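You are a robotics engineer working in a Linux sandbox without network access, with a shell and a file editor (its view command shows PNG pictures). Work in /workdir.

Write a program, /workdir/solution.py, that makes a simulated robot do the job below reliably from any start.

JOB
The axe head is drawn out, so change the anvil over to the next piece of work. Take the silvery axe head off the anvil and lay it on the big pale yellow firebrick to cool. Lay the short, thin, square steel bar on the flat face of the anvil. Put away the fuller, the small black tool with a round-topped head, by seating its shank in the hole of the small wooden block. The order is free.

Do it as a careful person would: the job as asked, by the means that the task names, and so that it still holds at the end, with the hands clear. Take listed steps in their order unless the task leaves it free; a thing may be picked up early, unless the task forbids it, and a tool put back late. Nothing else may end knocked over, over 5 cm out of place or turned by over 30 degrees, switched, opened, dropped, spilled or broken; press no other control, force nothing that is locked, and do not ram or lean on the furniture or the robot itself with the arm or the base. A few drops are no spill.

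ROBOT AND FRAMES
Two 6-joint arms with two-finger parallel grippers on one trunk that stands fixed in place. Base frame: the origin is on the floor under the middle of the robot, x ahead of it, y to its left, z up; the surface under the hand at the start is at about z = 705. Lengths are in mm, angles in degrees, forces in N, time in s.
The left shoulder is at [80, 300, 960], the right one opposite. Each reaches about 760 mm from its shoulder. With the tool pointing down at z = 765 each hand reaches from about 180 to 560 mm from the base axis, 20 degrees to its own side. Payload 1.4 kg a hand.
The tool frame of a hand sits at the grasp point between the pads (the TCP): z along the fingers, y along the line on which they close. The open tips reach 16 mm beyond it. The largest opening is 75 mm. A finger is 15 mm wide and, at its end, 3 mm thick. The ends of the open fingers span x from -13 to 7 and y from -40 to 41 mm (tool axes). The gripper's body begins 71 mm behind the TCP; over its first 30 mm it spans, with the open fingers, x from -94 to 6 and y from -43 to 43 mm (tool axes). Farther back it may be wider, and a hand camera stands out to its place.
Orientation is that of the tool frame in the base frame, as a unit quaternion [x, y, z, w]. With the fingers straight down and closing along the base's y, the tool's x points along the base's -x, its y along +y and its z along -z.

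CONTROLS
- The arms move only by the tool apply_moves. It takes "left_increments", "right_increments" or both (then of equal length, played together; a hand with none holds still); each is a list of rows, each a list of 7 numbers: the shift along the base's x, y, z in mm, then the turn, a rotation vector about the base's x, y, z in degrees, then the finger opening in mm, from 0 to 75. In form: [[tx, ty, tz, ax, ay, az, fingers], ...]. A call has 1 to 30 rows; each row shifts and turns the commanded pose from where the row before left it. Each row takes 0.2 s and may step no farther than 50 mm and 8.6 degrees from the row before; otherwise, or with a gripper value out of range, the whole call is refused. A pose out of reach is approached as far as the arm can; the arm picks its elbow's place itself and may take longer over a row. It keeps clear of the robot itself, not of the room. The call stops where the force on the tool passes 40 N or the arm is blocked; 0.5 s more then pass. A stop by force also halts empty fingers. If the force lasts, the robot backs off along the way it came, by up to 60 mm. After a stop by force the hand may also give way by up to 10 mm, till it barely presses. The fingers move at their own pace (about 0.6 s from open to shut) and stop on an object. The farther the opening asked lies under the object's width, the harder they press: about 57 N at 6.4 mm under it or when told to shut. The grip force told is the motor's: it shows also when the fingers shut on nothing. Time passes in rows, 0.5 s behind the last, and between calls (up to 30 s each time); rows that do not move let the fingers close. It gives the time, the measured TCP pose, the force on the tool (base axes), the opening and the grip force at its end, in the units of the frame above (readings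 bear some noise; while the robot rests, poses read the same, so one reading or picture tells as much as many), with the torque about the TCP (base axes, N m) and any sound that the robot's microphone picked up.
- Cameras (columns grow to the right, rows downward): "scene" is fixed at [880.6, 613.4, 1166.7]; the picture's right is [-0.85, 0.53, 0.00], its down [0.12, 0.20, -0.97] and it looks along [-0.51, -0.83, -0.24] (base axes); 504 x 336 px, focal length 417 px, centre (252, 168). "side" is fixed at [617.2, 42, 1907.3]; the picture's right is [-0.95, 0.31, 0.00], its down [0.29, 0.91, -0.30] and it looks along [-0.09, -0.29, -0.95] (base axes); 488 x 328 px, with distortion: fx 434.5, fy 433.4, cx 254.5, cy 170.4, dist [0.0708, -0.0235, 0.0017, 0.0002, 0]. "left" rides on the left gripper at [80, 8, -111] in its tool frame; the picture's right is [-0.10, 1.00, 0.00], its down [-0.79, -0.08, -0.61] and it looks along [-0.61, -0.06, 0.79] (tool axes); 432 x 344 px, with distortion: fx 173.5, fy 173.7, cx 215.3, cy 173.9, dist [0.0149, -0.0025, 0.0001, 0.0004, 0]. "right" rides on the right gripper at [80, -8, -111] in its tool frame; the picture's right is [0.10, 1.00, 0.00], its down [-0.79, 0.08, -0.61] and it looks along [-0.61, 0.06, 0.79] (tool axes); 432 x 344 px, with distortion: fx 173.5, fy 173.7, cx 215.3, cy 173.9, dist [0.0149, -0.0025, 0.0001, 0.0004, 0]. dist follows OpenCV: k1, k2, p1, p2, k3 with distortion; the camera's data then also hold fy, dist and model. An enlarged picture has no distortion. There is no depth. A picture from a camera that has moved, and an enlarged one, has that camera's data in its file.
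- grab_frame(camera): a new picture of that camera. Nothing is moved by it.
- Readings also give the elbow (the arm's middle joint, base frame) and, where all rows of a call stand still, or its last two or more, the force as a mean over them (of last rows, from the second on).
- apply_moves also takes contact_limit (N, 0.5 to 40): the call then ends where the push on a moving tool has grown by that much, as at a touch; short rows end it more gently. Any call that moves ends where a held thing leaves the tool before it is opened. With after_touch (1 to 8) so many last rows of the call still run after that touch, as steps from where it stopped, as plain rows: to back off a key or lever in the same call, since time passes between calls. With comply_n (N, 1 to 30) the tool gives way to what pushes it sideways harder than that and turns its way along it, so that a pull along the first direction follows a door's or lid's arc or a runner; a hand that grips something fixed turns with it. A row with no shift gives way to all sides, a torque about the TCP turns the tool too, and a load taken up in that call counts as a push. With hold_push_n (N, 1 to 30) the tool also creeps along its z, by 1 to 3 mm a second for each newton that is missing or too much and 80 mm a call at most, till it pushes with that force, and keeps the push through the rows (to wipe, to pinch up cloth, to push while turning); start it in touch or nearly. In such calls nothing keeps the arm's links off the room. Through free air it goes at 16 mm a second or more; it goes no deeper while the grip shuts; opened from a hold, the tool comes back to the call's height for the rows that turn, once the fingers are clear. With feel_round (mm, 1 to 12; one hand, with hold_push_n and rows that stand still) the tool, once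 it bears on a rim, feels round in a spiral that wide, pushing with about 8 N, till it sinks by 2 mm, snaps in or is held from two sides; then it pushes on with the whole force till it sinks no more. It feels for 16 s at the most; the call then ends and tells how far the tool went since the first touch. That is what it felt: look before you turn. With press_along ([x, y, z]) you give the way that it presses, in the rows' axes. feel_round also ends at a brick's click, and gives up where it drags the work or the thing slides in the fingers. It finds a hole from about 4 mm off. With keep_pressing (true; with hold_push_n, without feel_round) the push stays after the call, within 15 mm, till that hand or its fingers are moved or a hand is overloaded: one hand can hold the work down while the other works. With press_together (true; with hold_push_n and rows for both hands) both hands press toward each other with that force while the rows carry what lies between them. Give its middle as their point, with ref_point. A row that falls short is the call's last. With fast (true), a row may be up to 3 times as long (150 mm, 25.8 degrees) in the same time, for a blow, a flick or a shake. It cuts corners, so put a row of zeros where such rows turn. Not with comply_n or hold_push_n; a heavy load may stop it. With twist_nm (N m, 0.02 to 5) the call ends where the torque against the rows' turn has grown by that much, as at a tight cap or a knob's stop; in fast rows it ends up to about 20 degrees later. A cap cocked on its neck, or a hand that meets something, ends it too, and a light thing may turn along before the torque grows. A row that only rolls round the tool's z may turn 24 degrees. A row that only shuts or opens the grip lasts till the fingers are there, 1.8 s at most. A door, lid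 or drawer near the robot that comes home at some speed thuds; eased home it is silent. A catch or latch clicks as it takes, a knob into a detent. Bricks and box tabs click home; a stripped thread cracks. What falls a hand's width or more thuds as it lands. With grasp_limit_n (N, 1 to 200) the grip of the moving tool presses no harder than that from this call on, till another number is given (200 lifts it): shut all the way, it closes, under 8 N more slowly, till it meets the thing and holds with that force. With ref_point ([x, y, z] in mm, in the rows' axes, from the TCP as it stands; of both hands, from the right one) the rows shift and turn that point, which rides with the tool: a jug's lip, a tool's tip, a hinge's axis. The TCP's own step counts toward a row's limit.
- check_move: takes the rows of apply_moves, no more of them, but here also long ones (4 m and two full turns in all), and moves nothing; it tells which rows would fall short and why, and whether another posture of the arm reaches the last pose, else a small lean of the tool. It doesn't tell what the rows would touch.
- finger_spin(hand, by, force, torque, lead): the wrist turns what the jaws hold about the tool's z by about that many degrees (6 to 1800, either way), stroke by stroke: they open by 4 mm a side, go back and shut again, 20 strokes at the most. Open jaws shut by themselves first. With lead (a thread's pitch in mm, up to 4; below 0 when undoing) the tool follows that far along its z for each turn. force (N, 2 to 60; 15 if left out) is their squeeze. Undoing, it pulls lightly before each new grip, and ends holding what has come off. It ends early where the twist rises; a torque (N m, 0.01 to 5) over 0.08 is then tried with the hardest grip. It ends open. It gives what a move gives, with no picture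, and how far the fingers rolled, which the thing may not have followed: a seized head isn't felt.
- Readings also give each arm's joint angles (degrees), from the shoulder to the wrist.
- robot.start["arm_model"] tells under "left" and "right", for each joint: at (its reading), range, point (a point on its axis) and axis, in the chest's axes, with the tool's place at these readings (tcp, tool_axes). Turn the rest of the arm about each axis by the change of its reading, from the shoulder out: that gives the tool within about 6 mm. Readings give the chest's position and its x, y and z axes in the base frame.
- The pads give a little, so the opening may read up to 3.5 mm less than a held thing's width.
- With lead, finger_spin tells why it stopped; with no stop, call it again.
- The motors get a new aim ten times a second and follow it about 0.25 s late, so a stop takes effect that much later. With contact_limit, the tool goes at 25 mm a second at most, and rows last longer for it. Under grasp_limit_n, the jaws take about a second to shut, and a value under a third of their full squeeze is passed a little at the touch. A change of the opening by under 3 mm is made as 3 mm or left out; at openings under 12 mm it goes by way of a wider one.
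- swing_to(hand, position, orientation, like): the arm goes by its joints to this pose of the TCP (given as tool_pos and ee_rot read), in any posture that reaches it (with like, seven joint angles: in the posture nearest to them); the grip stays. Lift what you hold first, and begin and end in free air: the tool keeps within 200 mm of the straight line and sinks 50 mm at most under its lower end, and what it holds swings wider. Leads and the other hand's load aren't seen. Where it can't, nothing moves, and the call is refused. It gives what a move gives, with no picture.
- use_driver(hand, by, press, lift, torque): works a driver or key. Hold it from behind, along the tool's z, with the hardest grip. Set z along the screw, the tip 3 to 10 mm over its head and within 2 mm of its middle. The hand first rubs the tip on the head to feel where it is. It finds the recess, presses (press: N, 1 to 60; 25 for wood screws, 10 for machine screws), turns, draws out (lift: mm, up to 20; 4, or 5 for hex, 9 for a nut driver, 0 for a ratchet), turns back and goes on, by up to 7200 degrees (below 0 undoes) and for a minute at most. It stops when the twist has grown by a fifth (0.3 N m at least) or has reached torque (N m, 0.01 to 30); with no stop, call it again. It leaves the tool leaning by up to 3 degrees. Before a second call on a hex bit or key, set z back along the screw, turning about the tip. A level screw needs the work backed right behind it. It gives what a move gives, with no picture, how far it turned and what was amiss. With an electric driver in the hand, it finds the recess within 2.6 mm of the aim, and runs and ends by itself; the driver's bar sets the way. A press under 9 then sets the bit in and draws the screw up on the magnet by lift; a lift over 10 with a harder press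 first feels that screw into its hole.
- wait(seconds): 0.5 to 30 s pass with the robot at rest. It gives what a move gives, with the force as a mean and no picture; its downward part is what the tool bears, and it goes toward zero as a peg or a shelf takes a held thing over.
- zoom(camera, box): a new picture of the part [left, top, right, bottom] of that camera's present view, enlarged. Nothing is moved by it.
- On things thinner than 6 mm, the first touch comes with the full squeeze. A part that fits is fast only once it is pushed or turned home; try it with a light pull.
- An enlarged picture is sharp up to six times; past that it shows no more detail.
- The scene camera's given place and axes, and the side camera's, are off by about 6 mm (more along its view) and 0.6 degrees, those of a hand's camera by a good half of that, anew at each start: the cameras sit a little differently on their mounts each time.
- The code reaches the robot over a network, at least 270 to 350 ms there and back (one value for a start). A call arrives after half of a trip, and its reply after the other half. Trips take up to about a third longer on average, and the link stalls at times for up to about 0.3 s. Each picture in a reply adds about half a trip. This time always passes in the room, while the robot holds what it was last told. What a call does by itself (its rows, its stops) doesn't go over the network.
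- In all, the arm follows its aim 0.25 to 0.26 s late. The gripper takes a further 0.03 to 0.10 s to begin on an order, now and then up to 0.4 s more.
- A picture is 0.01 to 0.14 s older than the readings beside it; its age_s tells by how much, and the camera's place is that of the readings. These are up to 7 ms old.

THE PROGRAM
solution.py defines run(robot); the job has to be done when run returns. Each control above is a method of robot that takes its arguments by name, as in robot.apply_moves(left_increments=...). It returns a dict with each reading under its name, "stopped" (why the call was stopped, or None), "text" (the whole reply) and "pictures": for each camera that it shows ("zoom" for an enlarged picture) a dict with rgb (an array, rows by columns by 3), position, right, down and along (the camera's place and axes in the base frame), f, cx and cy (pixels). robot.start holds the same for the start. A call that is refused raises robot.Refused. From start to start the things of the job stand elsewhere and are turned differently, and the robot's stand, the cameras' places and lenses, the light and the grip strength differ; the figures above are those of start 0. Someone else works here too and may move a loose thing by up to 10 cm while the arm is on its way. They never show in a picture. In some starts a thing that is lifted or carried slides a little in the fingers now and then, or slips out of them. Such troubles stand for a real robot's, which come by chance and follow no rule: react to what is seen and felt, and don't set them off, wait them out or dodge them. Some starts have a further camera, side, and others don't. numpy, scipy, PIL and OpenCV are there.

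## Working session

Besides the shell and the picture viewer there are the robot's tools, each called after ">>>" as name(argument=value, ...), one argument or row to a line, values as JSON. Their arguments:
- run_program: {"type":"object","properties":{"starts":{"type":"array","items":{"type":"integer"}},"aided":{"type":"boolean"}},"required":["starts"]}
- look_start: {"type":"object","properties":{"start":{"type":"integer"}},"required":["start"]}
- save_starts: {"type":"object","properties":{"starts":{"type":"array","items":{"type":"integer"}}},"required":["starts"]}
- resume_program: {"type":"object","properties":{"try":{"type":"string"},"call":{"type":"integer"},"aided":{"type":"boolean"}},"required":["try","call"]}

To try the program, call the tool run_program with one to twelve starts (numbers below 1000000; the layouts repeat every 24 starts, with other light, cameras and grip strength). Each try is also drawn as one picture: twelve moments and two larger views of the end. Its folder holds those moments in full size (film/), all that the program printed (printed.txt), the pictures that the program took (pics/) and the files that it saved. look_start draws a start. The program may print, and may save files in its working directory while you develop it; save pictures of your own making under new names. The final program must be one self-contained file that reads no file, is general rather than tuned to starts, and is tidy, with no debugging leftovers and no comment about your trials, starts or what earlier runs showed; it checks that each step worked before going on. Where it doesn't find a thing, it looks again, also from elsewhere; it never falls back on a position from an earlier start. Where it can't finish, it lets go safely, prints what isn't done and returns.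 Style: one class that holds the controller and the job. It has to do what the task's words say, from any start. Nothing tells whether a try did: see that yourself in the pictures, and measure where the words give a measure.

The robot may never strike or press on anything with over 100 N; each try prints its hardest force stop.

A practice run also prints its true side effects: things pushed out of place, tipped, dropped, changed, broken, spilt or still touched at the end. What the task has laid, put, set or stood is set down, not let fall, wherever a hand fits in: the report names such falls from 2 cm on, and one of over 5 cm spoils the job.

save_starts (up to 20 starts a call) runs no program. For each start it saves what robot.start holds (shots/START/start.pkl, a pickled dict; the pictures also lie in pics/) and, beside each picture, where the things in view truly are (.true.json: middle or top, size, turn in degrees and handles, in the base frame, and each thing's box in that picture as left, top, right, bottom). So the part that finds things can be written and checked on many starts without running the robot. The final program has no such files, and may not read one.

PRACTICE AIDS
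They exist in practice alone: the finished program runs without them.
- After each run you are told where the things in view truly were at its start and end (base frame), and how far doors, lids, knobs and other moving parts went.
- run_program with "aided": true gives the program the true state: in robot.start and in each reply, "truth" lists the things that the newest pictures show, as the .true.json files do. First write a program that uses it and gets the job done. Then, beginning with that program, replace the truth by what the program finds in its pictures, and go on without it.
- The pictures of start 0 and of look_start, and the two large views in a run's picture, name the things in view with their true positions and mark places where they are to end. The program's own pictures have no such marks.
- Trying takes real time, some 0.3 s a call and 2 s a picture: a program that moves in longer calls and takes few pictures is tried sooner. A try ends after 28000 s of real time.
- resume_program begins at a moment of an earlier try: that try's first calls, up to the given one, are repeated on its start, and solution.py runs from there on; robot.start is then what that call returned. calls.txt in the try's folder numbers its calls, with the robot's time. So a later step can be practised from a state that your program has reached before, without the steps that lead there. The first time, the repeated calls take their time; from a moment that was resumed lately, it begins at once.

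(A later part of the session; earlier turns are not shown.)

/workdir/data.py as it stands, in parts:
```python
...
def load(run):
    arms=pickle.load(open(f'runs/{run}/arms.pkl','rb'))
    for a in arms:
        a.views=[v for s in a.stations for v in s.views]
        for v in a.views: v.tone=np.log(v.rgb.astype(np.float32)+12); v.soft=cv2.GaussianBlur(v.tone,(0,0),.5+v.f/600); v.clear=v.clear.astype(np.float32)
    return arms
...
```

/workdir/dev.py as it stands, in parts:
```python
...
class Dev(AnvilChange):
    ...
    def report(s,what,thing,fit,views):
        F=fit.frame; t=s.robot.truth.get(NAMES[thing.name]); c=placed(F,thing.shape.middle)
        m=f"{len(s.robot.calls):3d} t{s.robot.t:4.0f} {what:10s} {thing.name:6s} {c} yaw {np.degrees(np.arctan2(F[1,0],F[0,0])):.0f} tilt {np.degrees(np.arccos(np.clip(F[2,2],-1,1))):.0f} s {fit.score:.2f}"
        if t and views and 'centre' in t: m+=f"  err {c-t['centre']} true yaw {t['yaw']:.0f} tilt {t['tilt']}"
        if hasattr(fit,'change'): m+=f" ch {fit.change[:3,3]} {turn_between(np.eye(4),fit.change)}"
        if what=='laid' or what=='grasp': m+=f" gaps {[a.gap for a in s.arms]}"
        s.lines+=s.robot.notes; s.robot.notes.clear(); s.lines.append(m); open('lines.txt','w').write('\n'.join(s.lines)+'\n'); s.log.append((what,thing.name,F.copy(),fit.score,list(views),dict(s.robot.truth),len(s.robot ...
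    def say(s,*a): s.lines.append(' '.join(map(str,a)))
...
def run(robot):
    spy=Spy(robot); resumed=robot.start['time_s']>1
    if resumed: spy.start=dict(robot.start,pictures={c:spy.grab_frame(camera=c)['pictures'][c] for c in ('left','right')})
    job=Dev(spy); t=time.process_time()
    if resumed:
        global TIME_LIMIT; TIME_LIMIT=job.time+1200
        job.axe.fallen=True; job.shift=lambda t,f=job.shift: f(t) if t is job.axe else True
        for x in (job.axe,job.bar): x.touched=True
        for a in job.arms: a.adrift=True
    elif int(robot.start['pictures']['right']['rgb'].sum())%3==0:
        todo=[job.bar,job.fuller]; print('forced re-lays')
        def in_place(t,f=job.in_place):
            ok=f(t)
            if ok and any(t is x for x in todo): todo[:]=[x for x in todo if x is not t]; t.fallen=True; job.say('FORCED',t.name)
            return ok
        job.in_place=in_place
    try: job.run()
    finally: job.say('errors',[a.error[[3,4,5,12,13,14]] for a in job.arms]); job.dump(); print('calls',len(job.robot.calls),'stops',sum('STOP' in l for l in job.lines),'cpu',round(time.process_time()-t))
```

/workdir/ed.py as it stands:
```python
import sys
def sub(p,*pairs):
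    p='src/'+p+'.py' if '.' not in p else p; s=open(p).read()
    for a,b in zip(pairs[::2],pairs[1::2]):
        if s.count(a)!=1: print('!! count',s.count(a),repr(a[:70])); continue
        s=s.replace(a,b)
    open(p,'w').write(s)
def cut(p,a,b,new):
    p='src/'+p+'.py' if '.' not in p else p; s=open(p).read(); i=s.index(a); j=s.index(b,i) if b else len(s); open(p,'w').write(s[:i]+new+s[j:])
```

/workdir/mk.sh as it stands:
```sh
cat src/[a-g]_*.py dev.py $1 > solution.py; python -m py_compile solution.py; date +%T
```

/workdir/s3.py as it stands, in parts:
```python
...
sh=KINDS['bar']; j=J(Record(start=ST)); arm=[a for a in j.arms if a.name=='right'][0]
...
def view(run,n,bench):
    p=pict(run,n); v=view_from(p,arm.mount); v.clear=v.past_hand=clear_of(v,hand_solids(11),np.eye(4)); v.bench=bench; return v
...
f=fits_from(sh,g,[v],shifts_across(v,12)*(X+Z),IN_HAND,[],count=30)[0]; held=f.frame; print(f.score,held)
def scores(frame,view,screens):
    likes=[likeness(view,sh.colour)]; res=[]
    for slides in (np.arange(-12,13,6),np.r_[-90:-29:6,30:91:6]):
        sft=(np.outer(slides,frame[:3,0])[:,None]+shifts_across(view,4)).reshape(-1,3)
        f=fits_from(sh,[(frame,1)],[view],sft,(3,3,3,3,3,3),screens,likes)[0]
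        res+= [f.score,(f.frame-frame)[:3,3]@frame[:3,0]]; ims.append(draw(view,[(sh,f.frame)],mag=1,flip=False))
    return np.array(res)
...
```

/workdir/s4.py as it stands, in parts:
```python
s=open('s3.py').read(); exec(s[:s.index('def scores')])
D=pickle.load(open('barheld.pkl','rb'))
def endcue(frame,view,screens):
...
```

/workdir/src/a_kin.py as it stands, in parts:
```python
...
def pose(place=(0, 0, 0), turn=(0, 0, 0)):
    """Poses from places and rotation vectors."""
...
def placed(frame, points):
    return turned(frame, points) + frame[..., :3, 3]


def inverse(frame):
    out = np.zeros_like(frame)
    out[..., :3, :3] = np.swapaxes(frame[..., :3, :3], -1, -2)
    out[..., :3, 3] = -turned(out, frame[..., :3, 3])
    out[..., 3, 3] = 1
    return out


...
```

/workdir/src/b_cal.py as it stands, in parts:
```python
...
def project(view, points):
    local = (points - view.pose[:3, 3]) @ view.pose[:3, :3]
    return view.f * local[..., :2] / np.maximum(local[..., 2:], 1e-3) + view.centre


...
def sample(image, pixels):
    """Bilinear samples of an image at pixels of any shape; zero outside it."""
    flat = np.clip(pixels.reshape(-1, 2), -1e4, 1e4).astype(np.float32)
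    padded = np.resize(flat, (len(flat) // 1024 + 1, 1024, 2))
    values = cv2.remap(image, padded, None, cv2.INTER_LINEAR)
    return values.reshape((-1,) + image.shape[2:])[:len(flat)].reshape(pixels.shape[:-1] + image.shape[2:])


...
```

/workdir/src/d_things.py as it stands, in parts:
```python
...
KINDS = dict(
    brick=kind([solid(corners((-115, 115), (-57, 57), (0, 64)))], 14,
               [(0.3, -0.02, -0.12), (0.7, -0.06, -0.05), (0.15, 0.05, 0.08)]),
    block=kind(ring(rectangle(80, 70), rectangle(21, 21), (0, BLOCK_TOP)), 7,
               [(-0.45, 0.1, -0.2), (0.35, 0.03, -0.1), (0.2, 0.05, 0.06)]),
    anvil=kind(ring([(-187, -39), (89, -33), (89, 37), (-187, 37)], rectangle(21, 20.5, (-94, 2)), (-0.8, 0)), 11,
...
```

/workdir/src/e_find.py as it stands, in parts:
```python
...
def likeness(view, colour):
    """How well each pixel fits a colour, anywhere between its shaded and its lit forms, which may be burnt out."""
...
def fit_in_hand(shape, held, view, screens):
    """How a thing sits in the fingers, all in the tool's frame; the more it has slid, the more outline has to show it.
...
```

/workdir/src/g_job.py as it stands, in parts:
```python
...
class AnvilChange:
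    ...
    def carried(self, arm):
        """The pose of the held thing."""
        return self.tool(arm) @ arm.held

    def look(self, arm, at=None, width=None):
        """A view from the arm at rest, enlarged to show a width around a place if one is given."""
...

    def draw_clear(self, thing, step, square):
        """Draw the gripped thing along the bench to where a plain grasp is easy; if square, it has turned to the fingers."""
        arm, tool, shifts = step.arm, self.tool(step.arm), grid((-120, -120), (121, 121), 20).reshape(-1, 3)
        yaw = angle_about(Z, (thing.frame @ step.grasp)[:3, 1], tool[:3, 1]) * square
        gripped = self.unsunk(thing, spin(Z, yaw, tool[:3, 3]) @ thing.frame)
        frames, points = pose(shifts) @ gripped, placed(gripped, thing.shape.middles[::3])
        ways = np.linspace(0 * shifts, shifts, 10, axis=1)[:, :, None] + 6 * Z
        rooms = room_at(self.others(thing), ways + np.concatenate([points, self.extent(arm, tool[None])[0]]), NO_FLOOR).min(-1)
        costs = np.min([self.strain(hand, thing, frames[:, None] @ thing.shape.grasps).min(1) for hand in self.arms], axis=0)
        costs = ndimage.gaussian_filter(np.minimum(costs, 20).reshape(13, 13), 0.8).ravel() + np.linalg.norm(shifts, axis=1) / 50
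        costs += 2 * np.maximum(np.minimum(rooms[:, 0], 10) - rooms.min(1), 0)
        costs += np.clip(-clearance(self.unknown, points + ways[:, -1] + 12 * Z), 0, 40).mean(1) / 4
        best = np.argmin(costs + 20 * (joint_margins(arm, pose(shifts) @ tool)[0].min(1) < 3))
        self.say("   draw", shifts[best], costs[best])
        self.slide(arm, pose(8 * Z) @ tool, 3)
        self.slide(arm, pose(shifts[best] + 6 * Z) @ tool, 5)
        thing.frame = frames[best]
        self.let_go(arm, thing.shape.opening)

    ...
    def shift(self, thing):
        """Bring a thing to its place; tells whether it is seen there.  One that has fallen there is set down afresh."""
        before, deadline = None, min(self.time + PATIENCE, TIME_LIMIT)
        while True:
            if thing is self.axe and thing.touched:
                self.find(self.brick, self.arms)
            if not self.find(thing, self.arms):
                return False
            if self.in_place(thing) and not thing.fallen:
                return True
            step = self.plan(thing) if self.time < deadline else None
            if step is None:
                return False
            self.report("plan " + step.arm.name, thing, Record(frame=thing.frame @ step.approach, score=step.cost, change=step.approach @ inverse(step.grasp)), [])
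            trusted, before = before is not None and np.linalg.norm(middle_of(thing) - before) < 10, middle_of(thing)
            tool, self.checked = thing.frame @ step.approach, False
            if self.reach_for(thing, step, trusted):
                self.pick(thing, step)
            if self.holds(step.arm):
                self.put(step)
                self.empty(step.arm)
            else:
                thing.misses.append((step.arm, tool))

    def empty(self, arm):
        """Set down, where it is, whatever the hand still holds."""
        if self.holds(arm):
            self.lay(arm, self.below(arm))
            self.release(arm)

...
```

```bash
cd /workdir; cat > s5.py <<'EOF'
s=open('s3.py').read(); exec(s[:s.index('def scores')])
D=pickle.load(open('barheld.pkl','rb'))
S=np.r_[-130:-29:10,40:121:10]
def prof(frame,view,screens):
    eye=placed(inverse(frame),view.pose[:3,3]); sg=np.sign(eye[0]); up=np.sign(eye[2])
    P=placed(frame,np.outer(S*sg,X)-np.outer(np.sign(S)*5*up,Z)); px=project(view,P)
    li=sample(likeness(view,sh.colour),px); ok=sample(view.clear,px)>.9
    return ''.join(('|' if s==40 else '')+('.' if not o else str(min(int(l*10),9))) for s,l,o in zip(S,li,ok))+f'  eye {eye[0]*sg:.0f} {eye[2]*up:.0f}'
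print(S)
for n in (210,215,126,131):
    v=view(run,n,bench); h=fit_in_hand(sh,held,v,[]); print(n,prof(h,v,[]))
for o in D:
    if not o['first']: continue
    v=Record(**o['view']); v.clear=v.past_hand; scr=[Record(shape=KINDS[k],frame=f) for k,f in o['others']]; F=o['frame']
    sg=np.sign(F[:3,0]@(v.pose[:3,3]-F[:3,3])); err=np.array(o['T']['centre'])-F[:3,3]
    print(f"{o['run']} {o['call']:3d}",prof(F,v,scr),f'err {err@F[:3,0]*sg:.0f}')
EOF
python s5.py
```

```text
0.6113417150047358 [[ 0.76  0.04 -0.65  2.69]
 [ 0.06 -1.    0.    0.06]
 [-0.65 -0.04 -0.76 -0.39]
 [ 0.    0.    0.    1.  ]]
[-130 -120 -110 -100  -90  -80  -70  -60  -50  -40  -30   40   50   60   70   80   90  100  110  120]
210 ..........0|9999901..  eye 130 34
215 ..........3|9999901..  eye 131 34
126 ..........2|9999999..  eye 130 38
131 ..........3|9999999..  eye 131 33
029_start41 119 ......99999|99999....  eye 110 66 err 3
029_start42  68 21000399999|99999....  eye 114 56 err 2
029_start43  76 .......9999|99990....  eye 118 57 err -4
029_start44  71 ......99999|99990....  eye 111 69 err -3
029_start44 131 .........99|898900...  eye 121 67 err 3
029_start45 127 .9999999997|99999....  eye 121 61 err 1
029_start46  72 .......9999|990000...  eye 130 69 err -8
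029_start47  69 .........99|999990...  eye 118 70 err 4
029_start49  76 .........99|99999....  eye 117 73 err 2
031_start26  69 11018999999|99990....  eye 117 57 err 0
031_start27 150 .........99|999994...  eye 126 65 err 1
031_start28  89 21100189999|999900...  eye 122 56 err 2
031_start29  85 .......9999|99999....  eye 116 68 err 1
031_start29 149 .......9999|99898....  eye 89 107 err 4
031_start29 212 ...88888999|9988821..  eye 131 21 err 2
031_start29 236 .....888899|9998821..  eye 130 25 err 5
031_start30  85 .......9999|99990....  eye 122 68 err -3
031_start31 121 ......99999|999970...  eye 128 63 err 1
031_start32  69 .....2.9999|99990....  eye 117 54 err -1
031_start33  68 0.115999999|99999....  eye 113 67 err -4
031_start33  91 ......99999|99999....  eye 114 68 err -3
031_start34  68 ...28999999|99990....  eye 117 63 err -2
031_start35 141 .......9999|99991....  eye 117 69 err 2
031_start36 102 ......99999|99998....  eye 119 78 err 5
031_start36 126 ........999|99996....  eye 126 70 err 4
031_start37  72 .......9999|999990...  eye 128 69 err 3
033_start64  73 ........999|89999....  eye 121 65 err 2
033_start65  73 .......9999|999990...  eye 127 58 err 6
033_start66  69 .........99|89898....  eye 118 65 err 1
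033_start67 109 .......9999|99990....  eye 111 97 err -4
033_start67 141 ........999|9988911..  eye 137 27 err 3
033_start68  71 ........999|9988000..  eye 137 54 err 1
033_start69  69 .....999999|99999....  eye 118 68 err 1
033_start70  70 .........99|99993....  eye 114 75 err -11
033_start71  67 ..........9|999990...  eye 123 59 err 3
033_start72  96 .......9.99|999990...  eye 131 67 err 4
033_start73  75 ..........9|9999900..  eye 131 60 err 3
033_start74 165 ..002999999|998956...  eye 130 49 err 3
033_start75  67 .........99|989000...  eye 127 63 err -2
037_start76  91 .........99|89990....  eye 120 63 err 4
037_start76 114 ........999|99999....  eye 109 85 err 2
037_start76 145 .......7999|9998911..  eye 128 23 err 2
037_start76 173 .....999999|999923183  eye 130 3 err 0
037_start77 143 ..889999999|99999654.  eye 138 16 err 3
037_start78  70 .....199999|9999900..  eye 136 57 err 6
037_start79  73 ......99999|99999....  eye 118 54 err 2
037_start80  85 .........99|9999000..  eye 136 59 err -2
037_start81  70 ..999999888|9900.....  eye 117 60 err -14
037_start82 116 ....28.9999|99996....  eye 125 51 err 3
037_start83  99 ........999|999900...  eye 125 55 err 3
037_start83 122 .......9999|999900...  eye 125 62 err -3
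037_start83 157 ......99999|993567530  eye 137 6 err -1
037_start84  70 ....7999999|99999....  eye 117 66 err 1
037_start85  68 ........999|999980...  eye 125 57 err 1
037_start85  95 .......3333|999994430  eye 132 6 err -1
037_start86 101 ........998|99999....  eye 105 96 err 1
037_start86 131 .......9999|9987910..  eye 128 27 err 7
037_start86 161 .....778889|.........  eye 134 12 err 2
037_start87  74 .....999999|99920....  eye 122 59 err -7
```

```bash
cd /workdir; cp -r src src_bak_v3; cp dev.py dev_old.py; cat > e9.py <<'EOF'
from ed import *
sub('g_job','''    def draw_clear(self, thing, step, square):''','''    def balanced(self, arm):
        """Whether the bar is held about its middle: seen on both sides of the fingers, but not past its nearer end."""
        frame = self.carried(arm)
        view = self.look(arm, frame[:3, 3], 300)
        probes = np.sign(placed(inverse(frame), view.pose[:3, 3])) * [(-50, 0, 5), (50, 0, -5), (100, 0, -5)]
        pixels = project(view, placed(frame, probes))
        far, near, past = sample(likeness(view, self.bar.shape.colour), pixels)
        self.say("   balance", far, near, past, sample(view.past_hand, pixels))
        self.report("balance", self.bar, Record(frame=frame, score=0), [view])
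        return not (np.array([far < 0.25, near < 0.25, past > 0.8]) & (sample(view.past_hand, pixels) > 0.9)).any()

    def draw_clear(self, thing, step, square):''')
sub('g_job','''                self.put(step)
                self.empty(step.arm)''','''                if thing is not self.bar or trusted or self.balanced(step.arm):
                    self.put(step)
                self.empty(step.arm)''')
s=open('dev_old.py').read()
a=s.index("    elif int(robot.start['pictures']"); b=s.index("    try: job.run()")
s=s[:a]+'''    else:
        k=int(robot.start['pictures']['right']['rgb'].sum())%4; todo=[[55,-55],[-55,55],[40,-40],[-70,70]][k]; st=Record(armed=False)
        def recognise(t,view,reach,f=job.recognise):
            if t is job.bar and st.armed: st.armed=False; job.say('   close look says',f(Record(**vars(t)),view,reach)); return True
            ok=f(t,view,reach)
            if t is job.bar and reach==12 and todo and t.frame[1,3]>-250 and t.frame[2,3]<740:
                d=todo.pop(0); sg=np.sign(t.frame[:3,0]@(view.pose[:3,3]-t.frame[:3,3])); t.frame=t.frame@pose(-d*sg*X); st.armed=True; job.say('FORCED true bar nearer by',d)
            return ok
        def destination(step,aside,f=job.destination): return f(step,aside or step.arm.thing is job.bar and bool(todo))
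        def put(step,f=job.put): job.say('   PUT',step.arm.thing.name); return f(step)
        def reach_for(t,step,trusted,f=job.reach_for): job.say('   trusted',trusted); return f(t,step,trusted)
        job.recognise,job.destination,job.put,job.reach_for=recognise,destination,put,reach_for
        job.shift=lambda t,f=job.shift: True if t is job.fuller else f(t)
'''+s[b:]
open('dev.py','w').write(s)
EOF
python e9.py; grep -n 'PATIENCE =\|TIME_LIMIT =' src/*.py; grep -n -A4 '^def sample' src/*.py; sed -n '/    def shift/,/    def empty/p' src/g_job.py
```

```text
src/a_kin.py:42:PATIENCE, TIME_LIMIT = 1200.0, 3600.0  # seconds for one go at a thing, and for the job
src/b_cal.py:74:def sample(image, pixels):
src/b_cal.py-75-    """Bilinear samples of an image at pixels of any shape; zero outside it."""
src/b_cal.py-76-    flat = np.clip(pixels.reshape(-1, 2), -1e4, 1e4).astype(np.float32)
src/b_cal.py-77-    padded = np.resize(flat, (len(flat) // 1024 + 1, 1024, 2))
src/b_cal.py-78-    values = cv2.remap(image, padded, None, cv2.INTER_LINEAR)
    def shift(self, thing):
        """Bring a thing to its place; tells whether it is seen there.  One that has fallen there is set down afresh."""
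        before, deadline = None, min(self.time + PATIENCE, TIME_LIMIT)
        while True:
            if thing is self.axe and thing.touched:
                self.find(self.brick, self.arms)
            if not self.find(thing, self.arms):
                return False
            if self.in_place(thing) and not thing.fallen:
                return True
            step = self.plan(thing) if self.time < deadline else None
            if step is None:
                return False
            self.report("plan " + step.arm.name, thing, Record(frame=thing.frame @ step.approach, score=step.cost, change=step.approach @ inverse(step.grasp)), [])
            trusted, before = before is not None and np.linalg.norm(middle_of(thing) - before) < 10, middle_of(thing)
            tool, self.checked = thing.frame @ step.approach, False
            if self.reach_for(thing, step, trusted):
                self.pick(thing, step)
            if self.holds(step.arm):
                if thing is not self.bar or trusted or self.balanced(step.arm):
                    self.put(step)
                self.empty(step.arm)
            else:
                thing.misses.append((step.arm, tool))

    def empty(self, arm):
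```

```bash
cd /workdir; python - <<'EOF'
s=open('dev.py').read()
s=s.replace("%4; todo=[[55,-55],[-55,55],[40,-40],[-70,70]][k]","%6; todo=[[55,-55,40,-40,70,-70][k]]")
s=s.replace("job.say('   close look says',f(Record(**vars(t)),view,reach)); return True","keep=t.frame; job.say('   close look says',f(t,view,reach)); t.frame=keep; return True")
open('dev.py','w').write(s)
EOF
sh mk.sh; tail -22 solution.py
```

```text
18:00:46
    if resumed: spy.start=dict(robot.start,pictures={c:spy.grab_frame(camera=c)['pictures'][c] for c in ('left','right')})
    job=Dev(spy); t=time.process_time()
    if resumed:
        global TIME_LIMIT; TIME_LIMIT=job.time+1200
        job.axe.fallen=True; job.shift=lambda t,f=job.shift: f(t) if t is job.axe else True
        for x in (job.axe,job.bar): x.touched=True
        for a in job.arms: a.adrift=True
    else:
        k=int(robot.start['pictures']['right']['rgb'].sum())%6; todo=[[55,-55,40,-40,70,-70][k]]; st=Record(armed=False)
        def recognise(t,view,reach,f=job.recognise):
            if t is job.bar and st.armed: st.armed=False; keep=t.frame; job.say('   close look says',f(t,view,reach)); t.frame=keep; return True
            ok=f(t,view,reach)
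            if t is job.bar and reach==12 and todo and t.frame[1,3]>-250 and t.frame[2,3]<740:
                d=todo.pop(0); sg=np.sign(t.frame[:3,0]@(view.pose[:3,3]-t.frame[:3,3])); t.frame=t.frame@pose(-d*sg*X); st.armed=True; job.say('FORCED true bar nearer by',d)
            return ok
        def destination(step,aside,f=job.destination): return f(step,aside or step.arm.thing is job.bar and bool(todo))
        def put(step,f=job.put): job.say('   PUT',step.arm.thing.name); return f(step)
        def reach_for(t,step,trusted,f=job.reach_for): job.say('   trusted',trusted); return f(t,step,trusted)
        job.recognise,job.destination,job.put,job.reach_for=recognise,destination,put,reach_for
        job.shift=lambda t,f=job.shift: True if t is job.fuller else f(t)
    try: job.run()
    finally: job.say('errors',[a.error[[3,4,5,12,13,14]] for a in job.arms]); job.dump(); print('calls',len(job.robot.calls),'stops',sum('STOP' in l for l in job.lines),'cpu',round(time.process_time()-t))
```

>>> run_program(
  starts=[64,65,66,68,69,70,71,72,73,78,79,84],
  aided=true,
)

```text
start 64: the program ran to its end; ended at 610 s after 173 calls; force stops 0; side effects: none; picture: runs/040_start64/film.png
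truly, at the start (base frame, mm): axe head forging middle [712.0, -335.0, 926.0], turned -169.0 degrees; yellow firebrick middle [495.0, -141.0, 737.0], turned -135.0 degrees; short square bar middle [580.0, -453.0, 711.0], turned -45.0 degrees; anvil face top [682.0, -331.0, 920.0], turned -79.0 degrees; bottom fuller middle [537.0, 85.0, 740.0], turned -90.0 degrees; hole in the wooden block top [460.0, -389.0, 714.0], turned -135.0 degrees; lid middle [385.0, -470.0, 781.0], turned -135.0 degrees; borax tub middle [385.0, -470.0, 744.0], turned -135.0 degrees; cross-pein hammer middle [665.0, 396.0, 721.0], turned -135.0 degrees; oil tin lid middle [477.0, -598.0, 910.0], turned -135.0 degrees; quench oil tin middle [477.0, -598.0, 800.0], turned -135.0 degrees; ball-pein hammer middle [154.0, -115.0, 717.0], turned -135.0 degrees; forge door middle [166.0, -661.0, 887.0], turned to 0.0 degrees (shut 0.0, open 100.0)
truly, at the end (base frame, mm): axe head forging middle [485.0, -159.0, 781.0], turned -135.0 degrees; yellow firebrick middle [495.0, -141.0, 737.0], turned -135.0 degrees; short square bar middle [682.0, -333.0, 926.0], turned 1.0 degrees; anvil face top [682.0, -331.0, 920.0], turned -79.0 degrees; bottom fuller middle [537.0, 85.0, 740.0], turned -90.0 degrees; hole in the wooden block top [460.0, -389.0, 714.0], turned -135.0 degrees; cross-pein hammer middle [665.0, 396.0, 721.0], turned -135.0 degrees; lid middle [385.0, -470.0, 781.0], turned -135.0 degrees; oil tin lid middle [477.0, -598.0, 910.0], turned -135.0 degrees; borax tub middle [385.0, -470.0, 744.0], turned -135.0 degrees; quench oil tin middle [477.0, -598.0, 800.0], turned -135.0 degrees; forge door middle [166.0, -661.0, 887.0], turned to 0.0 degrees (shut 0.0, open 100.0)
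truly, parts that move: forge door turns from 0 (shut) to 100 (open) degrees: 0 at the start, 0 to 0 on the way, 0 at the end
calls 173 stops 2 cpu 118

start 65: the program ran to its end; ended at 758 s after 213 calls; force stops 0; side effects: none; picture: runs/040_start65/film.png
truly, at the start (base frame, mm): axe head forging middle [712.0, -335.0, 926.0], turned -169.0 degrees; yellow firebrick middle [495.0, -141.0, 737.0], turned -135.0 degrees; short square bar middle [580.0, -453.0, 711.0], turned -45.0 degrees; anvil face top [682.0, -331.0, 920.0], turned -79.0 degrees; bottom fuller middle [537.0, 85.0, 740.0], turned -90.0 degrees; hole in the wooden block top [460.0, -389.0, 714.0], turned -135.0 degrees; lid middle [385.0, -470.0, 781.0], turned -135.0 degrees; borax tub middle [385.0, -470.0, 744.0], turned -135.0 degrees; cross-pein hammer middle [665.0, 396.0, 721.0], turned -135.0 degrees; oil tin lid middle [477.0, -598.0, 910.0], turned -135.0 degrees; quench oil tin middle [477.0, -598.0, 800.0], turned -135.0 degrees; ball-pein hammer middle [154.0, -115.0, 717.0], turned -135.0 degrees; forge door middle [166.0, -661.0, 887.0], turned to 0.0 degrees (shut 0.0, open 100.0)
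truly, at the end (base frame, mm): axe head forging middle [497.0, -144.0, 781.0], turned -133.0 degrees; yellow firebrick middle [495.0, -141.0, 737.0], turned -135.0 degrees; short square bar middle [661.0, -334.0, 926.0], turned -8.0 degrees; anvil face top [682.0, -331.0, 920.0], turned -79.0 degrees; bottom fuller middle [537.0, 85.0, 740.0], turned -90.0 degrees; hole in the wooden block top [460.0, -389.0, 714.0], turned -135.0 degrees; cross-pein hammer middle [665.0, 396.0, 721.0], turned -135.0 degrees; lid middle [385.0, -470.0, 781.0], turned -135.0 degrees; oil tin lid middle [477.0, -598.0, 910.0], turned -135.0 degrees; borax tub middle [385.0, -470.0, 744.0], turned -135.0 degrees; quench oil tin middle [477.0, -598.0, 800.0], turned -135.0 degrees; forge door middle [166.0, -661.0, 887.0], turned to 0.0 degrees (shut 0.0, open 100.0)
truly, parts that move: forge door turns from 0 (shut) to 100 (open) degrees: 0 at the start, 0 to 0 on the way, 0 at the end
calls 213 stops 2 cpu 153

start 66: the program ran to its end; ended at 590 s after 164 calls; force stops 0; side effects: none; picture: runs/040_start66/film.png
truly, at the start (base frame, mm): axe head forging middle [712.0, -335.0, 926.0], turned -169.0 degrees; yellow firebrick middle [495.0, -141.0, 737.0], turned -135.0 degrees; short square bar middle [580.0, -453.0, 711.0], turned -45.0 degrees; anvil face top [682.0, -331.0, 920.0], turned -79.0 degrees; bottom fuller middle [537.0, 85.0, 740.0], turned -90.0 degrees; hole in the wooden block top [460.0, -389.0, 714.0], turned -135.0 degrees; lid middle [385.0, -470.0, 781.0], turned -135.0 degrees; borax tub middle [385.0, -470.0, 744.0], turned -135.0 degrees; cross-pein hammer middle [665.0, 396.0, 721.0], turned -135.0 degrees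; oil tin lid middle [477.0, -598.0, 910.0], turned -135.0 degrees; quench oil tin middle [477.0, -598.0, 800.0], turned -135.0 degrees; ball-pein hammer middle [154.0, -115.0, 717.0], turned -135.0 degrees; forge door middle [166.0, -661.0, 887.0], turned to 0.0 degrees (shut 0.0, open 100.0)
truly, at the end (base frame, mm): axe head forging middle [491.0, -148.0, 781.0], turned -136.0 degrees; yellow firebrick middle [495.0, -141.0, 737.0], turned -135.0 degrees; short square bar middle [679.0, -331.0, 926.0], turned 1.0 degrees; anvil face top [682.0, -331.0, 920.0], turned -79.0 degrees; bottom fuller middle [537.0, 85.0, 740.0], turned -90.0 degrees; hole in the wooden block top [460.0, -389.0, 714.0], turned -135.0 degrees; cross-pein hammer middle [665.0, 396.0, 721.0], turned -135.0 degrees; lid middle [385.0, -470.0, 781.0], turned -135.0 degrees; oil tin lid middle [477.0, -598.0, 910.0], turned -135.0 degrees; borax tub middle [385.0, -470.0, 744.0], turned -135.0 degrees; quench oil tin middle [477.0, -598.0, 800.0], turned -135.0 degrees; forge door middle [166.0, -661.0, 887.0], turned to 0.0 degrees (shut 0.0, open 100.0)
truly, parts that move: forge door turns from 0 (shut) to 100 (open) degrees: 0 at the start, 0 to 0 on the way, 0 at the end
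calls 164 stops 2 cpu 105

start 68: the program ran to its end; ended at 805 s after 228 calls; force stops 0; side effects: none; picture: runs/040_start68/film.png
truly, at the start (base frame, mm): axe head forging middle [712.0, -406.0, 926.0], turned -169.0 degrees; yellow firebrick middle [495.0, -212.0, 737.0], turned -135.0 degrees; short square bar middle [580.0, -523.0, 711.0], turned -45.0 degrees; anvil face top [682.0, -401.0, 920.0], turned -79.0 degrees; bottom fuller middle [537.0, 14.0, 740.0], turned -90.0 degrees; hole in the wooden block top [460.0, -460.0, 714.0], turned -135.0 degrees; forge door middle [166.0, -732.0, 887.0], turned to 0.0 degrees (shut 0.0, open 100.0); lid middle [385.0, -541.0, 781.0], turned -135.0 degrees; cross-pein hammer middle [665.0, 326.0, 721.0], turned -135.0 degrees; borax tub middle [385.0, -541.0, 744.0], turned -135.0 degrees; ball-pein hammer middle [154.0, -186.0, 717.0], turned -135.0 degrees; oil tin lid middle [477.0, -668.0, 910.0], turned -135.0 degrees; quench oil tin middle [477.0, -668.0, 800.0], turned -135.0 degrees; forge gas knob middle [30.0, -862.0, 780.0], turned to 0.0 degrees (shut 0.0, open 90.0)
truly, at the end (base frame, mm): axe head forging middle [493.0, -223.0, 781.0], turned -134.0 degrees; yellow firebrick middle [495.0, -212.0, 737.0], turned -135.0 degrees; short square bar middle [680.0, -405.0, 926.0], turned -20.0 degrees; anvil face top [682.0, -401.0, 920.0], turned -79.0 degrees; bottom fuller middle [537.0, 14.0, 740.0], turned -90.0 degrees; hole in the wooden block top [460.0, -460.0, 714.0], turned -135.0 degrees; cross-pein hammer middle [665.0, 326.0, 721.0], turned -135.0 degrees; lid middle [385.0, -541.0, 781.0], turned -135.0 degrees; oil tin lid middle [477.0,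 -668.0, 910.0], turned -135.0 degrees; borax tub middle [385.0, -541.0, 744.0], turned -135.0 degrees; quench oil tin middle [477.0, -668.0, 800.0], turned -135.0 degrees; forge door middle [166.0, -732.0, 887.0], turned to 0.0 degrees (shut 0.0, open 100.0); ball-pein hammer middle [154.0, -186.0, 717.0], turned -135.0 degrees
truly, parts that move: forge door turns from 0 (shut) to 100 (open) degrees: 0 at the start, 0 to 0 on the way, 0 at the end; forge gas knob turns from 0 (shut) to 90 (open) degrees: 0 at the start, 0 to 0 on the way, 0 at the end
calls 228 stops 3 cpu 161

start 69: the program ran to its end; ended at 616 s after 172 calls; force stops 0; side effects: none; picture: runs/040_start69/film.png
truly, at the start (base frame, mm): axe head forging middle [712.0, -335.0, 926.0], turned -169.0 degrees; yellow firebrick middle [495.0, -141.0, 737.0], turned -135.0 degrees; short square bar middle [580.0, -453.0, 711.0], turned -45.0 degrees; anvil face top [682.0, -331.0, 920.0], turned -79.0 degrees; bottom fuller middle [537.0, 85.0, 740.0], turned -90.0 degrees; hole in the wooden block top [460.0, -389.0, 714.0], turned -135.0 degrees; lid middle [385.0, -470.0, 781.0], turned -135.0 degrees; borax tub middle [385.0, -470.0, 744.0], turned -135.0 degrees; cross-pein hammer middle [665.0, 396.0, 721.0], turned -135.0 degrees; oil tin lid middle [477.0, -598.0, 910.0], turned -135.0 degrees; quench oil tin middle [477.0, -598.0, 800.0], turned -135.0 degrees; ball-pein hammer middle [154.0, -115.0, 717.0], turned -135.0 degrees; forge door middle [166.0, -661.0, 887.0], turned to 0.0 degrees (shut 0.0, open 100.0)
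truly, at the end (base frame, mm): axe head forging middle [492.0, -153.0, 781.0], turned -134.0 degrees; yellow firebrick middle [495.0, -141.0, 737.0], turned -135.0 degrees; short square bar middle [684.0, -332.0, 926.0], turned 1.0 degrees; anvil face top [682.0, -331.0, 920.0], turned -79.0 degrees; bottom fuller middle [537.0, 85.0, 740.0], turned -90.0 degrees; hole in the wooden block top [460.0, -389.0, 714.0], turned -135.0 degrees; cross-pein hammer middle [665.0, 396.0, 721.0], turned -135.0 degrees; lid middle [385.0, -470.0, 781.0], turned -135.0 degrees; oil tin lid middle [477.0, -598.0, 910.0], turned -135.0 degrees; borax tub middle [385.0, -470.0, 744.0], turned -135.0 degrees; quench oil tin middle [477.0, -598.0, 800.0], turned -135.0 degrees; forge door middle [166.0, -661.0, 887.0], turned to 0.0 degrees (shut 0.0, open 100.0)
truly, parts that move: forge door turns from 0 (shut) to 100 (open) degrees: 0 at the start, 0 to 0 on the way, 0 at the end
calls 172 stops 2 cpu 138

start 70: the program ran to its end; ended at 738 s after 202 calls; force stops 1, the hardest at 40 N; side effects: none; picture: runs/040_start70/film.png
truly, at the start (base frame, mm): axe head forging middle [712.0, -335.0, 926.0], turned -169.0 degrees; yellow firebrick middle [495.0, -141.0, 737.0], turned -135.0 degrees; short square bar middle [580.0, -453.0, 711.0], turned -45.0 degrees; anvil face top [682.0, -331.0, 920.0], turned -79.0 degrees; bottom fuller middle [537.0, 85.0, 740.0], turned -90.0 degrees; hole in the wooden block top [460.0, -389.0, 714.0], turned -135.0 degrees; lid middle [385.0, -470.0, 781.0], turned -135.0 degrees; borax tub middle [385.0, -470.0, 744.0], turned -135.0 degrees; cross-pein hammer middle [665.0, 396.0, 721.0], turned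 -135.0 degrees; oil tin lid middle [477.0, -598.0, 910.0], turned -135.0 degrees; quench oil tin middle [477.0, -598.0, 800.0], turned -135.0 degrees; ball-pein hammer middle [154.0, -115.0, 717.0], turned -135.0 degrees; forge door middle [166.0, -661.0, 887.0], turned to 0.0 degrees (shut 0.0, open 100.0)
truly, at the end (base frame, mm): axe head forging middle [483.0, -157.0, 781.0], turned -133.0 degrees; yellow firebrick middle [495.0, -141.0, 737.0], turned -135.0 degrees; short square bar middle [679.0, -336.0, 926.0], turned 10.0 degrees; anvil face top [682.0, -331.0, 920.0], turned -79.0 degrees; bottom fuller middle [537.0, 85.0, 740.0], turned -90.0 degrees; hole in the wooden block top [460.0, -389.0, 714.0], turned -135.0 degrees; cross-pein hammer middle [665.0, 396.0, 721.0], turned -135.0 degrees; lid middle [385.0, -470.0, 781.0], turned -135.0 degrees; oil tin lid middle [477.0, -598.0, 910.0], turned -135.0 degrees; borax tub middle [385.0, -470.0, 744.0], turned -135.0 degrees; quench oil tin middle [477.0, -598.0, 800.0], turned -135.0 degrees; forge door middle [166.0, -661.0, 887.0], turned to 0.0 degrees (shut 0.0, open 100.0)
truly, parts that move: forge door turns from 0 (shut) to 100 (open) degrees: 0 at the start, 0 to 0 on the way, 0 at the end
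calls 202 stops 3 cpu 128

start 71: the program ran to its end; ended at 629 s after 178 calls; force stops 0; side effects: none; picture: runs/040_start71/film.png
truly, at the start (base frame, mm): axe head forging middle [712.0, -335.0, 926.0], turned -169.0 degrees; yellow firebrick middle [495.0, -141.0, 737.0], turned -135.0 degrees; short square bar middle [580.0, -453.0, 711.0], turned -45.0 degrees; anvil face top [682.0, -331.0, 920.0], turned -79.0 degrees; bottom fuller middle [537.0, 85.0, 740.0], turned -90.0 degrees; hole in the wooden block top [460.0, -389.0, 714.0], turned -135.0 degrees; lid middle [385.0, -470.0, 781.0], turned -135.0 degrees; borax tub middle [385.0, -470.0, 744.0], turned -135.0 degrees; cross-pein hammer middle [665.0, 396.0, 721.0], turned -135.0 degrees; oil tin lid middle [477.0, -598.0, 910.0], turned -135.0 degrees; quench oil tin middle [477.0, -598.0, 800.0], turned -135.0 degrees; ball-pein hammer middle [154.0, -115.0, 717.0], turned -135.0 degrees; forge door middle [166.0, -661.0, 887.0], turned to 0.0 degrees (shut 0.0, open 100.0)
truly, at the end (base frame, mm): axe head forging middle [483.0, -160.0, 781.0], turned -136.0 degrees; yellow firebrick middle [495.0, -141.0, 737.0], turned -135.0 degrees; short square bar middle [683.0, -333.0, 926.0], turned 10.0 degrees; anvil face top [682.0, -331.0, 920.0], turned -79.0 degrees; bottom fuller middle [537.0, 85.0, 740.0], turned -90.0 degrees; hole in the wooden block top [460.0, -389.0, 714.0], turned -135.0 degrees; cross-pein hammer middle [665.0, 396.0, 721.0], turned -135.0 degrees; lid middle [385.0, -470.0, 781.0], turned -135.0 degrees; oil tin lid middle [477.0, -598.0, 910.0], turned -135.0 degrees; borax tub middle [385.0, -470.0, 744.0], turned -135.0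 degrees; quench oil tin middle [477.0, -598.0, 800.0], turned -135.0 degrees; forge door middle [166.0, -661.0, 887.0], turned to 0.0 degrees (shut 0.0, open 100.0)
truly, parts that move: forge door turns from 0 (shut) to 100 (open) degrees: 0 at the start, 0 to 0 on the way, 0 at the end
calls 178 stops 2 cpu 115

start 72: the program ran to its end; ended at 760 s after 250 calls; force stops 0; side effects: none; picture: runs/040_start72/film.png
truly, at the start (base frame, mm): axe head forging middle [712.0, -406.0, 926.0], turned -169.0 degrees; yellow firebrick middle [495.0, -212.0, 737.0], turned -135.0 degrees; short square bar middle [580.0, -523.0, 711.0], turned -45.0 degrees; anvil face top [682.0, -401.0, 920.0], turned -79.0 degrees; bottom fuller middle [537.0, 14.0, 740.0], turned -90.0 degrees; hole in the wooden block top [460.0, -460.0, 714.0], turned -135.0 degrees; forge door middle [166.0, -732.0, 887.0], turned to 0.0 degrees (shut 0.0, open 100.0); cross-pein hammer middle [665.0, 326.0, 721.0], turned -135.0 degrees; lid middle [385.0, -541.0, 781.0], turned -135.0 degrees; borax tub middle [385.0, -541.0, 744.0], turned -135.0 degrees; ball-pein hammer middle [154.0, -186.0, 717.0], turned -135.0 degrees; oil tin lid middle [477.0, -668.0, 910.0], turned -135.0 degrees; quench oil tin middle [477.0, -668.0, 800.0], turned -135.0 degrees; wax brush middle [-172.0, -557.0, 711.0], turned -50.0 degrees
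truly, at the end (base frame, mm): axe head forging middle [485.0, -228.0, 781.0], turned -133.0 degrees; yellow firebrick middle [495.0, -212.0, 737.0], turned -135.0 degrees; short square bar middle [685.0, -404.0, 926.0], turned 1.0 degrees; anvil face top [682.0, -401.0, 920.0], turned -79.0 degrees; bottom fuller middle [537.0, 14.0, 740.0], turned -90.0 degrees; hole in the wooden block top [460.0, -460.0, 714.0], turned -135.0 degrees; cross-pein hammer middle [665.0, 326.0, 721.0], turned -135.0 degrees; lid middle [385.0, -541.0, 781.0], turned -135.0 degrees; oil tin lid middle [477.0, -668.0, 910.0], turned -135.0 degrees; borax tub middle [385.0, -541.0, 744.0], turned -135.0 degrees; quench oil tin middle [477.0, -668.0, 800.0], turned -135.0 degrees; forge door middle [166.0, -732.0, 887.0], turned to 0.0 degrees (shut 0.0, open 100.0); ball-pein hammer middle [154.0, -186.0, 717.0], turned -135.0 degrees
truly, parts that move: forge door turns from 0 (shut) to 100 (open) degrees: 0 at the start, 0 to 0 on the way, 0 at the end
calls 250 stops 1 cpu 126

start 73: the program ran to its end; ended at 642 s after 186 calls; force stops 0; side effects: none; picture: runs/040_start73/film.png
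truly, at the start (base frame, mm): axe head forging middle [712.0, -335.0, 926.0], turned -169.0 degrees; yellow firebrick middle [495.0, -141.0, 737.0], turned -135.0 degrees; short square bar middle [580.0, -453.0, 711.0], turned -45.0 degrees; anvil face top [682.0, -331.0, 920.0], turned -79.0 degrees; bottom fuller middle [537.0, 85.0, 740.0], turned -90.0 degrees; hole in the wooden block top [460.0, -389.0, 714.0], turned -135.0 degrees; lid middle [385.0, -470.0, 781.0], turned -135.0 degrees; borax tub middle [385.0, -470.0, 744.0], turned -135.0 degrees; cross-pein hammer middle [665.0, 396.0, 721.0], turned -135.0 degrees; oil tin lid middle [477.0, -598.0, 910.0], turned -135.0 degrees; quench oil tin middle [477.0, -598.0, 800.0], turned -135.0 degrees; ball-pein hammer middle [154.0, -115.0, 717.0], turned -135.0 degrees; forge door middle [166.0, -661.0, 887.0], turned to 0.0 degrees (shut 0.0, open 100.0)
truly, at the end (base frame, mm): axe head forging middle [486.0, -152.0, 781.0], turned -137.0 degrees; yellow firebrick middle [495.0, -141.0, 737.0], turned -135.0 degrees; short square bar middle [683.0, -330.0, 926.0], turned -179.0 degrees; anvil face top [682.0, -331.0, 920.0], turned -79.0 degrees; bottom fuller middle [537.0, 85.0, 740.0], turned -90.0 degrees; hole in the wooden block top [460.0, -389.0, 714.0], turned -135.0 degrees; cross-pein hammer middle [665.0, 396.0, 721.0], turned -135.0 degrees; lid middle [385.0, -470.0, 781.0], turned -135.0 degrees; oil tin lid middle [477.0, -598.0, 910.0], turned -135.0 degrees; borax tub middle [385.0, -470.0, 744.0], turned -135.0 degrees; quench oil tin middle [477.0, -598.0, 800.0], turned -135.0 degrees; forge door middle [166.0, -661.0, 887.0], turned to 0.0 degrees (shut 0.0, open 100.0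)
truly, parts that move: forge door turns from 0 (shut) to 100 (open) degrees: 0 at the start, 0 to 0 on the way, 0 at the end
calls 186 stops 0 cpu 122

start 78: the program ran to its end; ended at 575 s after 156 calls; force stops 0; side effects: none; picture: runs/040_start78/film.png
truly, at the start (base frame, mm): axe head forging middle [712.0, -335.0, 926.0], turned -169.0 degrees; yellow firebrick middle [495.0, -141.0, 737.0], turned -135.0 degrees; short square bar middle [580.0, -453.0, 711.0], turned -45.0 degrees; anvil face top [682.0, -331.0, 920.0], turned -79.0 degrees; bottom fuller middle [537.0, 85.0, 740.0], turned -90.0 degrees; hole in the wooden block top [460.0, -389.0, 714.0], turned -135.0 degrees; lid middle [385.0, -470.0, 781.0], turned -135.0 degrees; borax tub middle [385.0, -470.0, 744.0], turned -135.0 degrees; cross-pein hammer middle [665.0, 396.0, 721.0], turned -135.0 degrees; oil tin lid middle [477.0, -598.0, 910.0], turned -135.0 degrees; quench oil tin middle [477.0, -598.0, 800.0], turned -135.0 degrees; ball-pein hammer middle [154.0, -115.0, 717.0], turned -135.0 degrees; forge door middle [166.0, -661.0, 887.0], turned to 0.0 degrees (shut 0.0, open 100.0)
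truly, at the end (base frame, mm): axe head forging middle [488.0, -152.0, 781.0], turned -134.0 degrees; yellow firebrick middle [495.0, -141.0, 737.0], turned -135.0 degrees; short square bar middle [681.0, -333.0, 926.0], turned 10.0 degrees; anvil face top [682.0, -331.0, 920.0], turned -79.0 degrees; bottom fuller middle [537.0, 85.0, 740.0], turned -90.0 degrees; hole in the wooden block top [460.0, -389.0, 714.0], turned -135.0 degrees; cross-pein hammer middle [665.0, 396.0, 721.0], turned -135.0 degrees; lid middle [385.0, -470.0, 781.0], turned -135.0 degrees; oil tin lid middle [477.0, -598.0, 910.0], turned -135.0 degrees; borax tub middle [385.0, -470.0, 744.0], turned -135.0 degrees; quench oil tin middle [477.0, -598.0, 800.0], turned -135.0 degrees; forge door middle [166.0, -661.0, 887.0], turned to 0.0 degrees (shut 0.0, open 100.0)
truly, parts that move: forge door turns from 0 (shut) to 100 (open) degrees: 0 at the start, 0 to 0 on the way, 0 at the end
calls 156 stops 0 cpu 108

start 79: the program ran to its end; ended at 1517 s after 434 calls; force stops 0; side effects: flux tub was pushed out of place; picture: runs/040_start79/film.png
truly, at the start (base frame, mm): axe head forging middle [712.0, -406.0, 926.0], turned -169.0 degrees; yellow firebrick middle [495.0, -212.0, 737.0], turned -135.0 degrees; short square bar middle [580.0, -523.0, 711.0], turned -45.0 degrees; anvil face top [682.0, -401.0, 920.0], turned -79.0 degrees; bottom fuller middle [537.0, 14.0, 740.0], turned -90.0 degrees; hole in the wooden block top [460.0, -460.0, 714.0], turned -135.0 degrees; cross-pein hammer middle [665.0, 326.0, 721.0], turned -135.0 degrees; lid middle [385.0, -541.0, 781.0], turned -135.0 degrees; borax tub middle [385.0, -541.0, 744.0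], turned -135.0 degrees; ball-pein hammer middle [154.0, -186.0, 717.0], turned -135.0 degrees; oil tin lid middle [477.0, -668.0, 910.0], turned -135.0 degrees; quench oil tin middle [477.0, -668.0, 800.0], turned -135.0 degrees
truly, at the end (base frame, mm): axe head forging middle [484.0, -226.0, 781.0], turned -133.0 degrees; yellow firebrick middle [495.0, -212.0, 737.0], turned -135.0 degrees; short square bar middle [679.0, -403.0, 926.0], turned -177.0 degrees; anvil face top [682.0, -401.0, 920.0], turned -79.0 degrees; bottom fuller middle [537.0, 14.0, 740.0], turned -90.0 degrees; hole in the wooden block top [460.0, -460.0, 714.0], turned -135.0 degrees; lid middle [317.0, -512.0, 781.0], turned -120.0 degrees; borax tub middle [317.0, -512.0, 744.0], turned -120.0 degrees; oil tin lid middle [477.0, -668.0, 910.0], turned -135.0 degrees; cross-pein hammer middle [665.0, 326.0, 721.0], turned -135.0 degrees; quench oil tin middle [477.0, -668.0, 800.0], turned -135.0 degrees; forge door middle [166.0, -732.0, 887.0], turned to 0.0 degrees (shut 0.0, open 100.0); ball-pein hammer middle [154.0, -186.0, 717.0], turned -135.0 degrees
truly, parts that move: forge door turns from 0 (shut) to 100 (open) degrees: 0 at the start, 0 to 0 on the way, 0 at the end; vice screw bar turns from 0 (shut) to 200 (open) degrees: 0 at the start, 0 to 0 on the way, 0 at the end; vice jaw slides from 0 (shut) to 80 (open) mm: 0 at the start, 0 to 0 on the way, 0 at the end
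calls 434 stops 4 cpu 322

start 84: the program ran to its end; ended at 713 s after 195 calls; force stops 0; side effects: none; picture: runs/040_start84/film.png
truly, at the start (base frame, mm): axe head forging middle [712.0, -406.0, 926.0], turned -169.0 degrees; yellow firebrick middle [495.0, -212.0, 737.0], turned -135.0 degrees; short square bar middle [580.0, -523.0, 711.0], turned -45.0 degrees; anvil face top [682.0, -401.0, 920.0], turned -79.0 degrees; bottom fuller middle [537.0, 14.0, 740.0], turned -90.0 degrees; hole in the wooden block top [460.0, -460.0, 714.0], turned -135.0 degrees; forge door middle [166.0, -732.0, 887.0], turned to 0.0 degrees (shut 0.0, open 100.0); lid middle [385.0, -541.0, 781.0], turned -135.0 degrees; cross-pein hammer middle [665.0, 326.0, 721.0], turned -135.0 degrees; borax tub middle [385.0, -541.0, 744.0], turned -135.0 degrees; beeswax tin middle [-99.0, -495.0, 716.0], turned -135.0 degrees; ball-pein hammer middle [154.0, -186.0, 717.0], turned -135.0 degrees; oil tin lid middle [477.0, -668.0, 910.0], turned -135.0 degrees; quench oil tin middle [477.0, -668.0, 800.0], turned -135.0 degrees
truly, at the end (base frame, mm): axe head forging middle [485.0, -229.0, 781.0], turned -133.0 degrees; yellow firebrick middle [495.0, -212.0, 737.0], turned -135.0 degrees; short square bar middle [678.0, -403.0, 926.0], turned 1.0 degrees; anvil face top [682.0, -401.0, 920.0], turned -79.0 degrees; bottom fuller middle [537.0, 14.0, 740.0], turned -90.0 degrees; hole in the wooden block top [460.0, -460.0, 714.0], turned -135.0 degrees; cross-pein hammer middle [665.0, 326.0, 721.0], turned -135.0 degrees; lid middle [385.0, -541.0, 781.0], turned -135.0 degrees; oil tin lid middle [477.0, -668.0, 910.0], turned -135.0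 degrees; borax tub middle [385.0, -541.0, 744.0], turned -135.0 degrees; quench oil tin middle [477.0, -668.0, 800.0], turned -135.0 degrees; forge door middle [166.0, -732.0, 887.0], turned to 0.0 degrees (shut 0.0, open 100.0); ball-pein hammer middle [154.0, -186.0, 717.0], turned -135.0 degrees
truly, parts that move: forge door turns from 0 (shut) to 100 (open) degrees: 0 at the start, 0 to 0 on the way, 0 at the end
calls 195 stops 1 cpu 130
```

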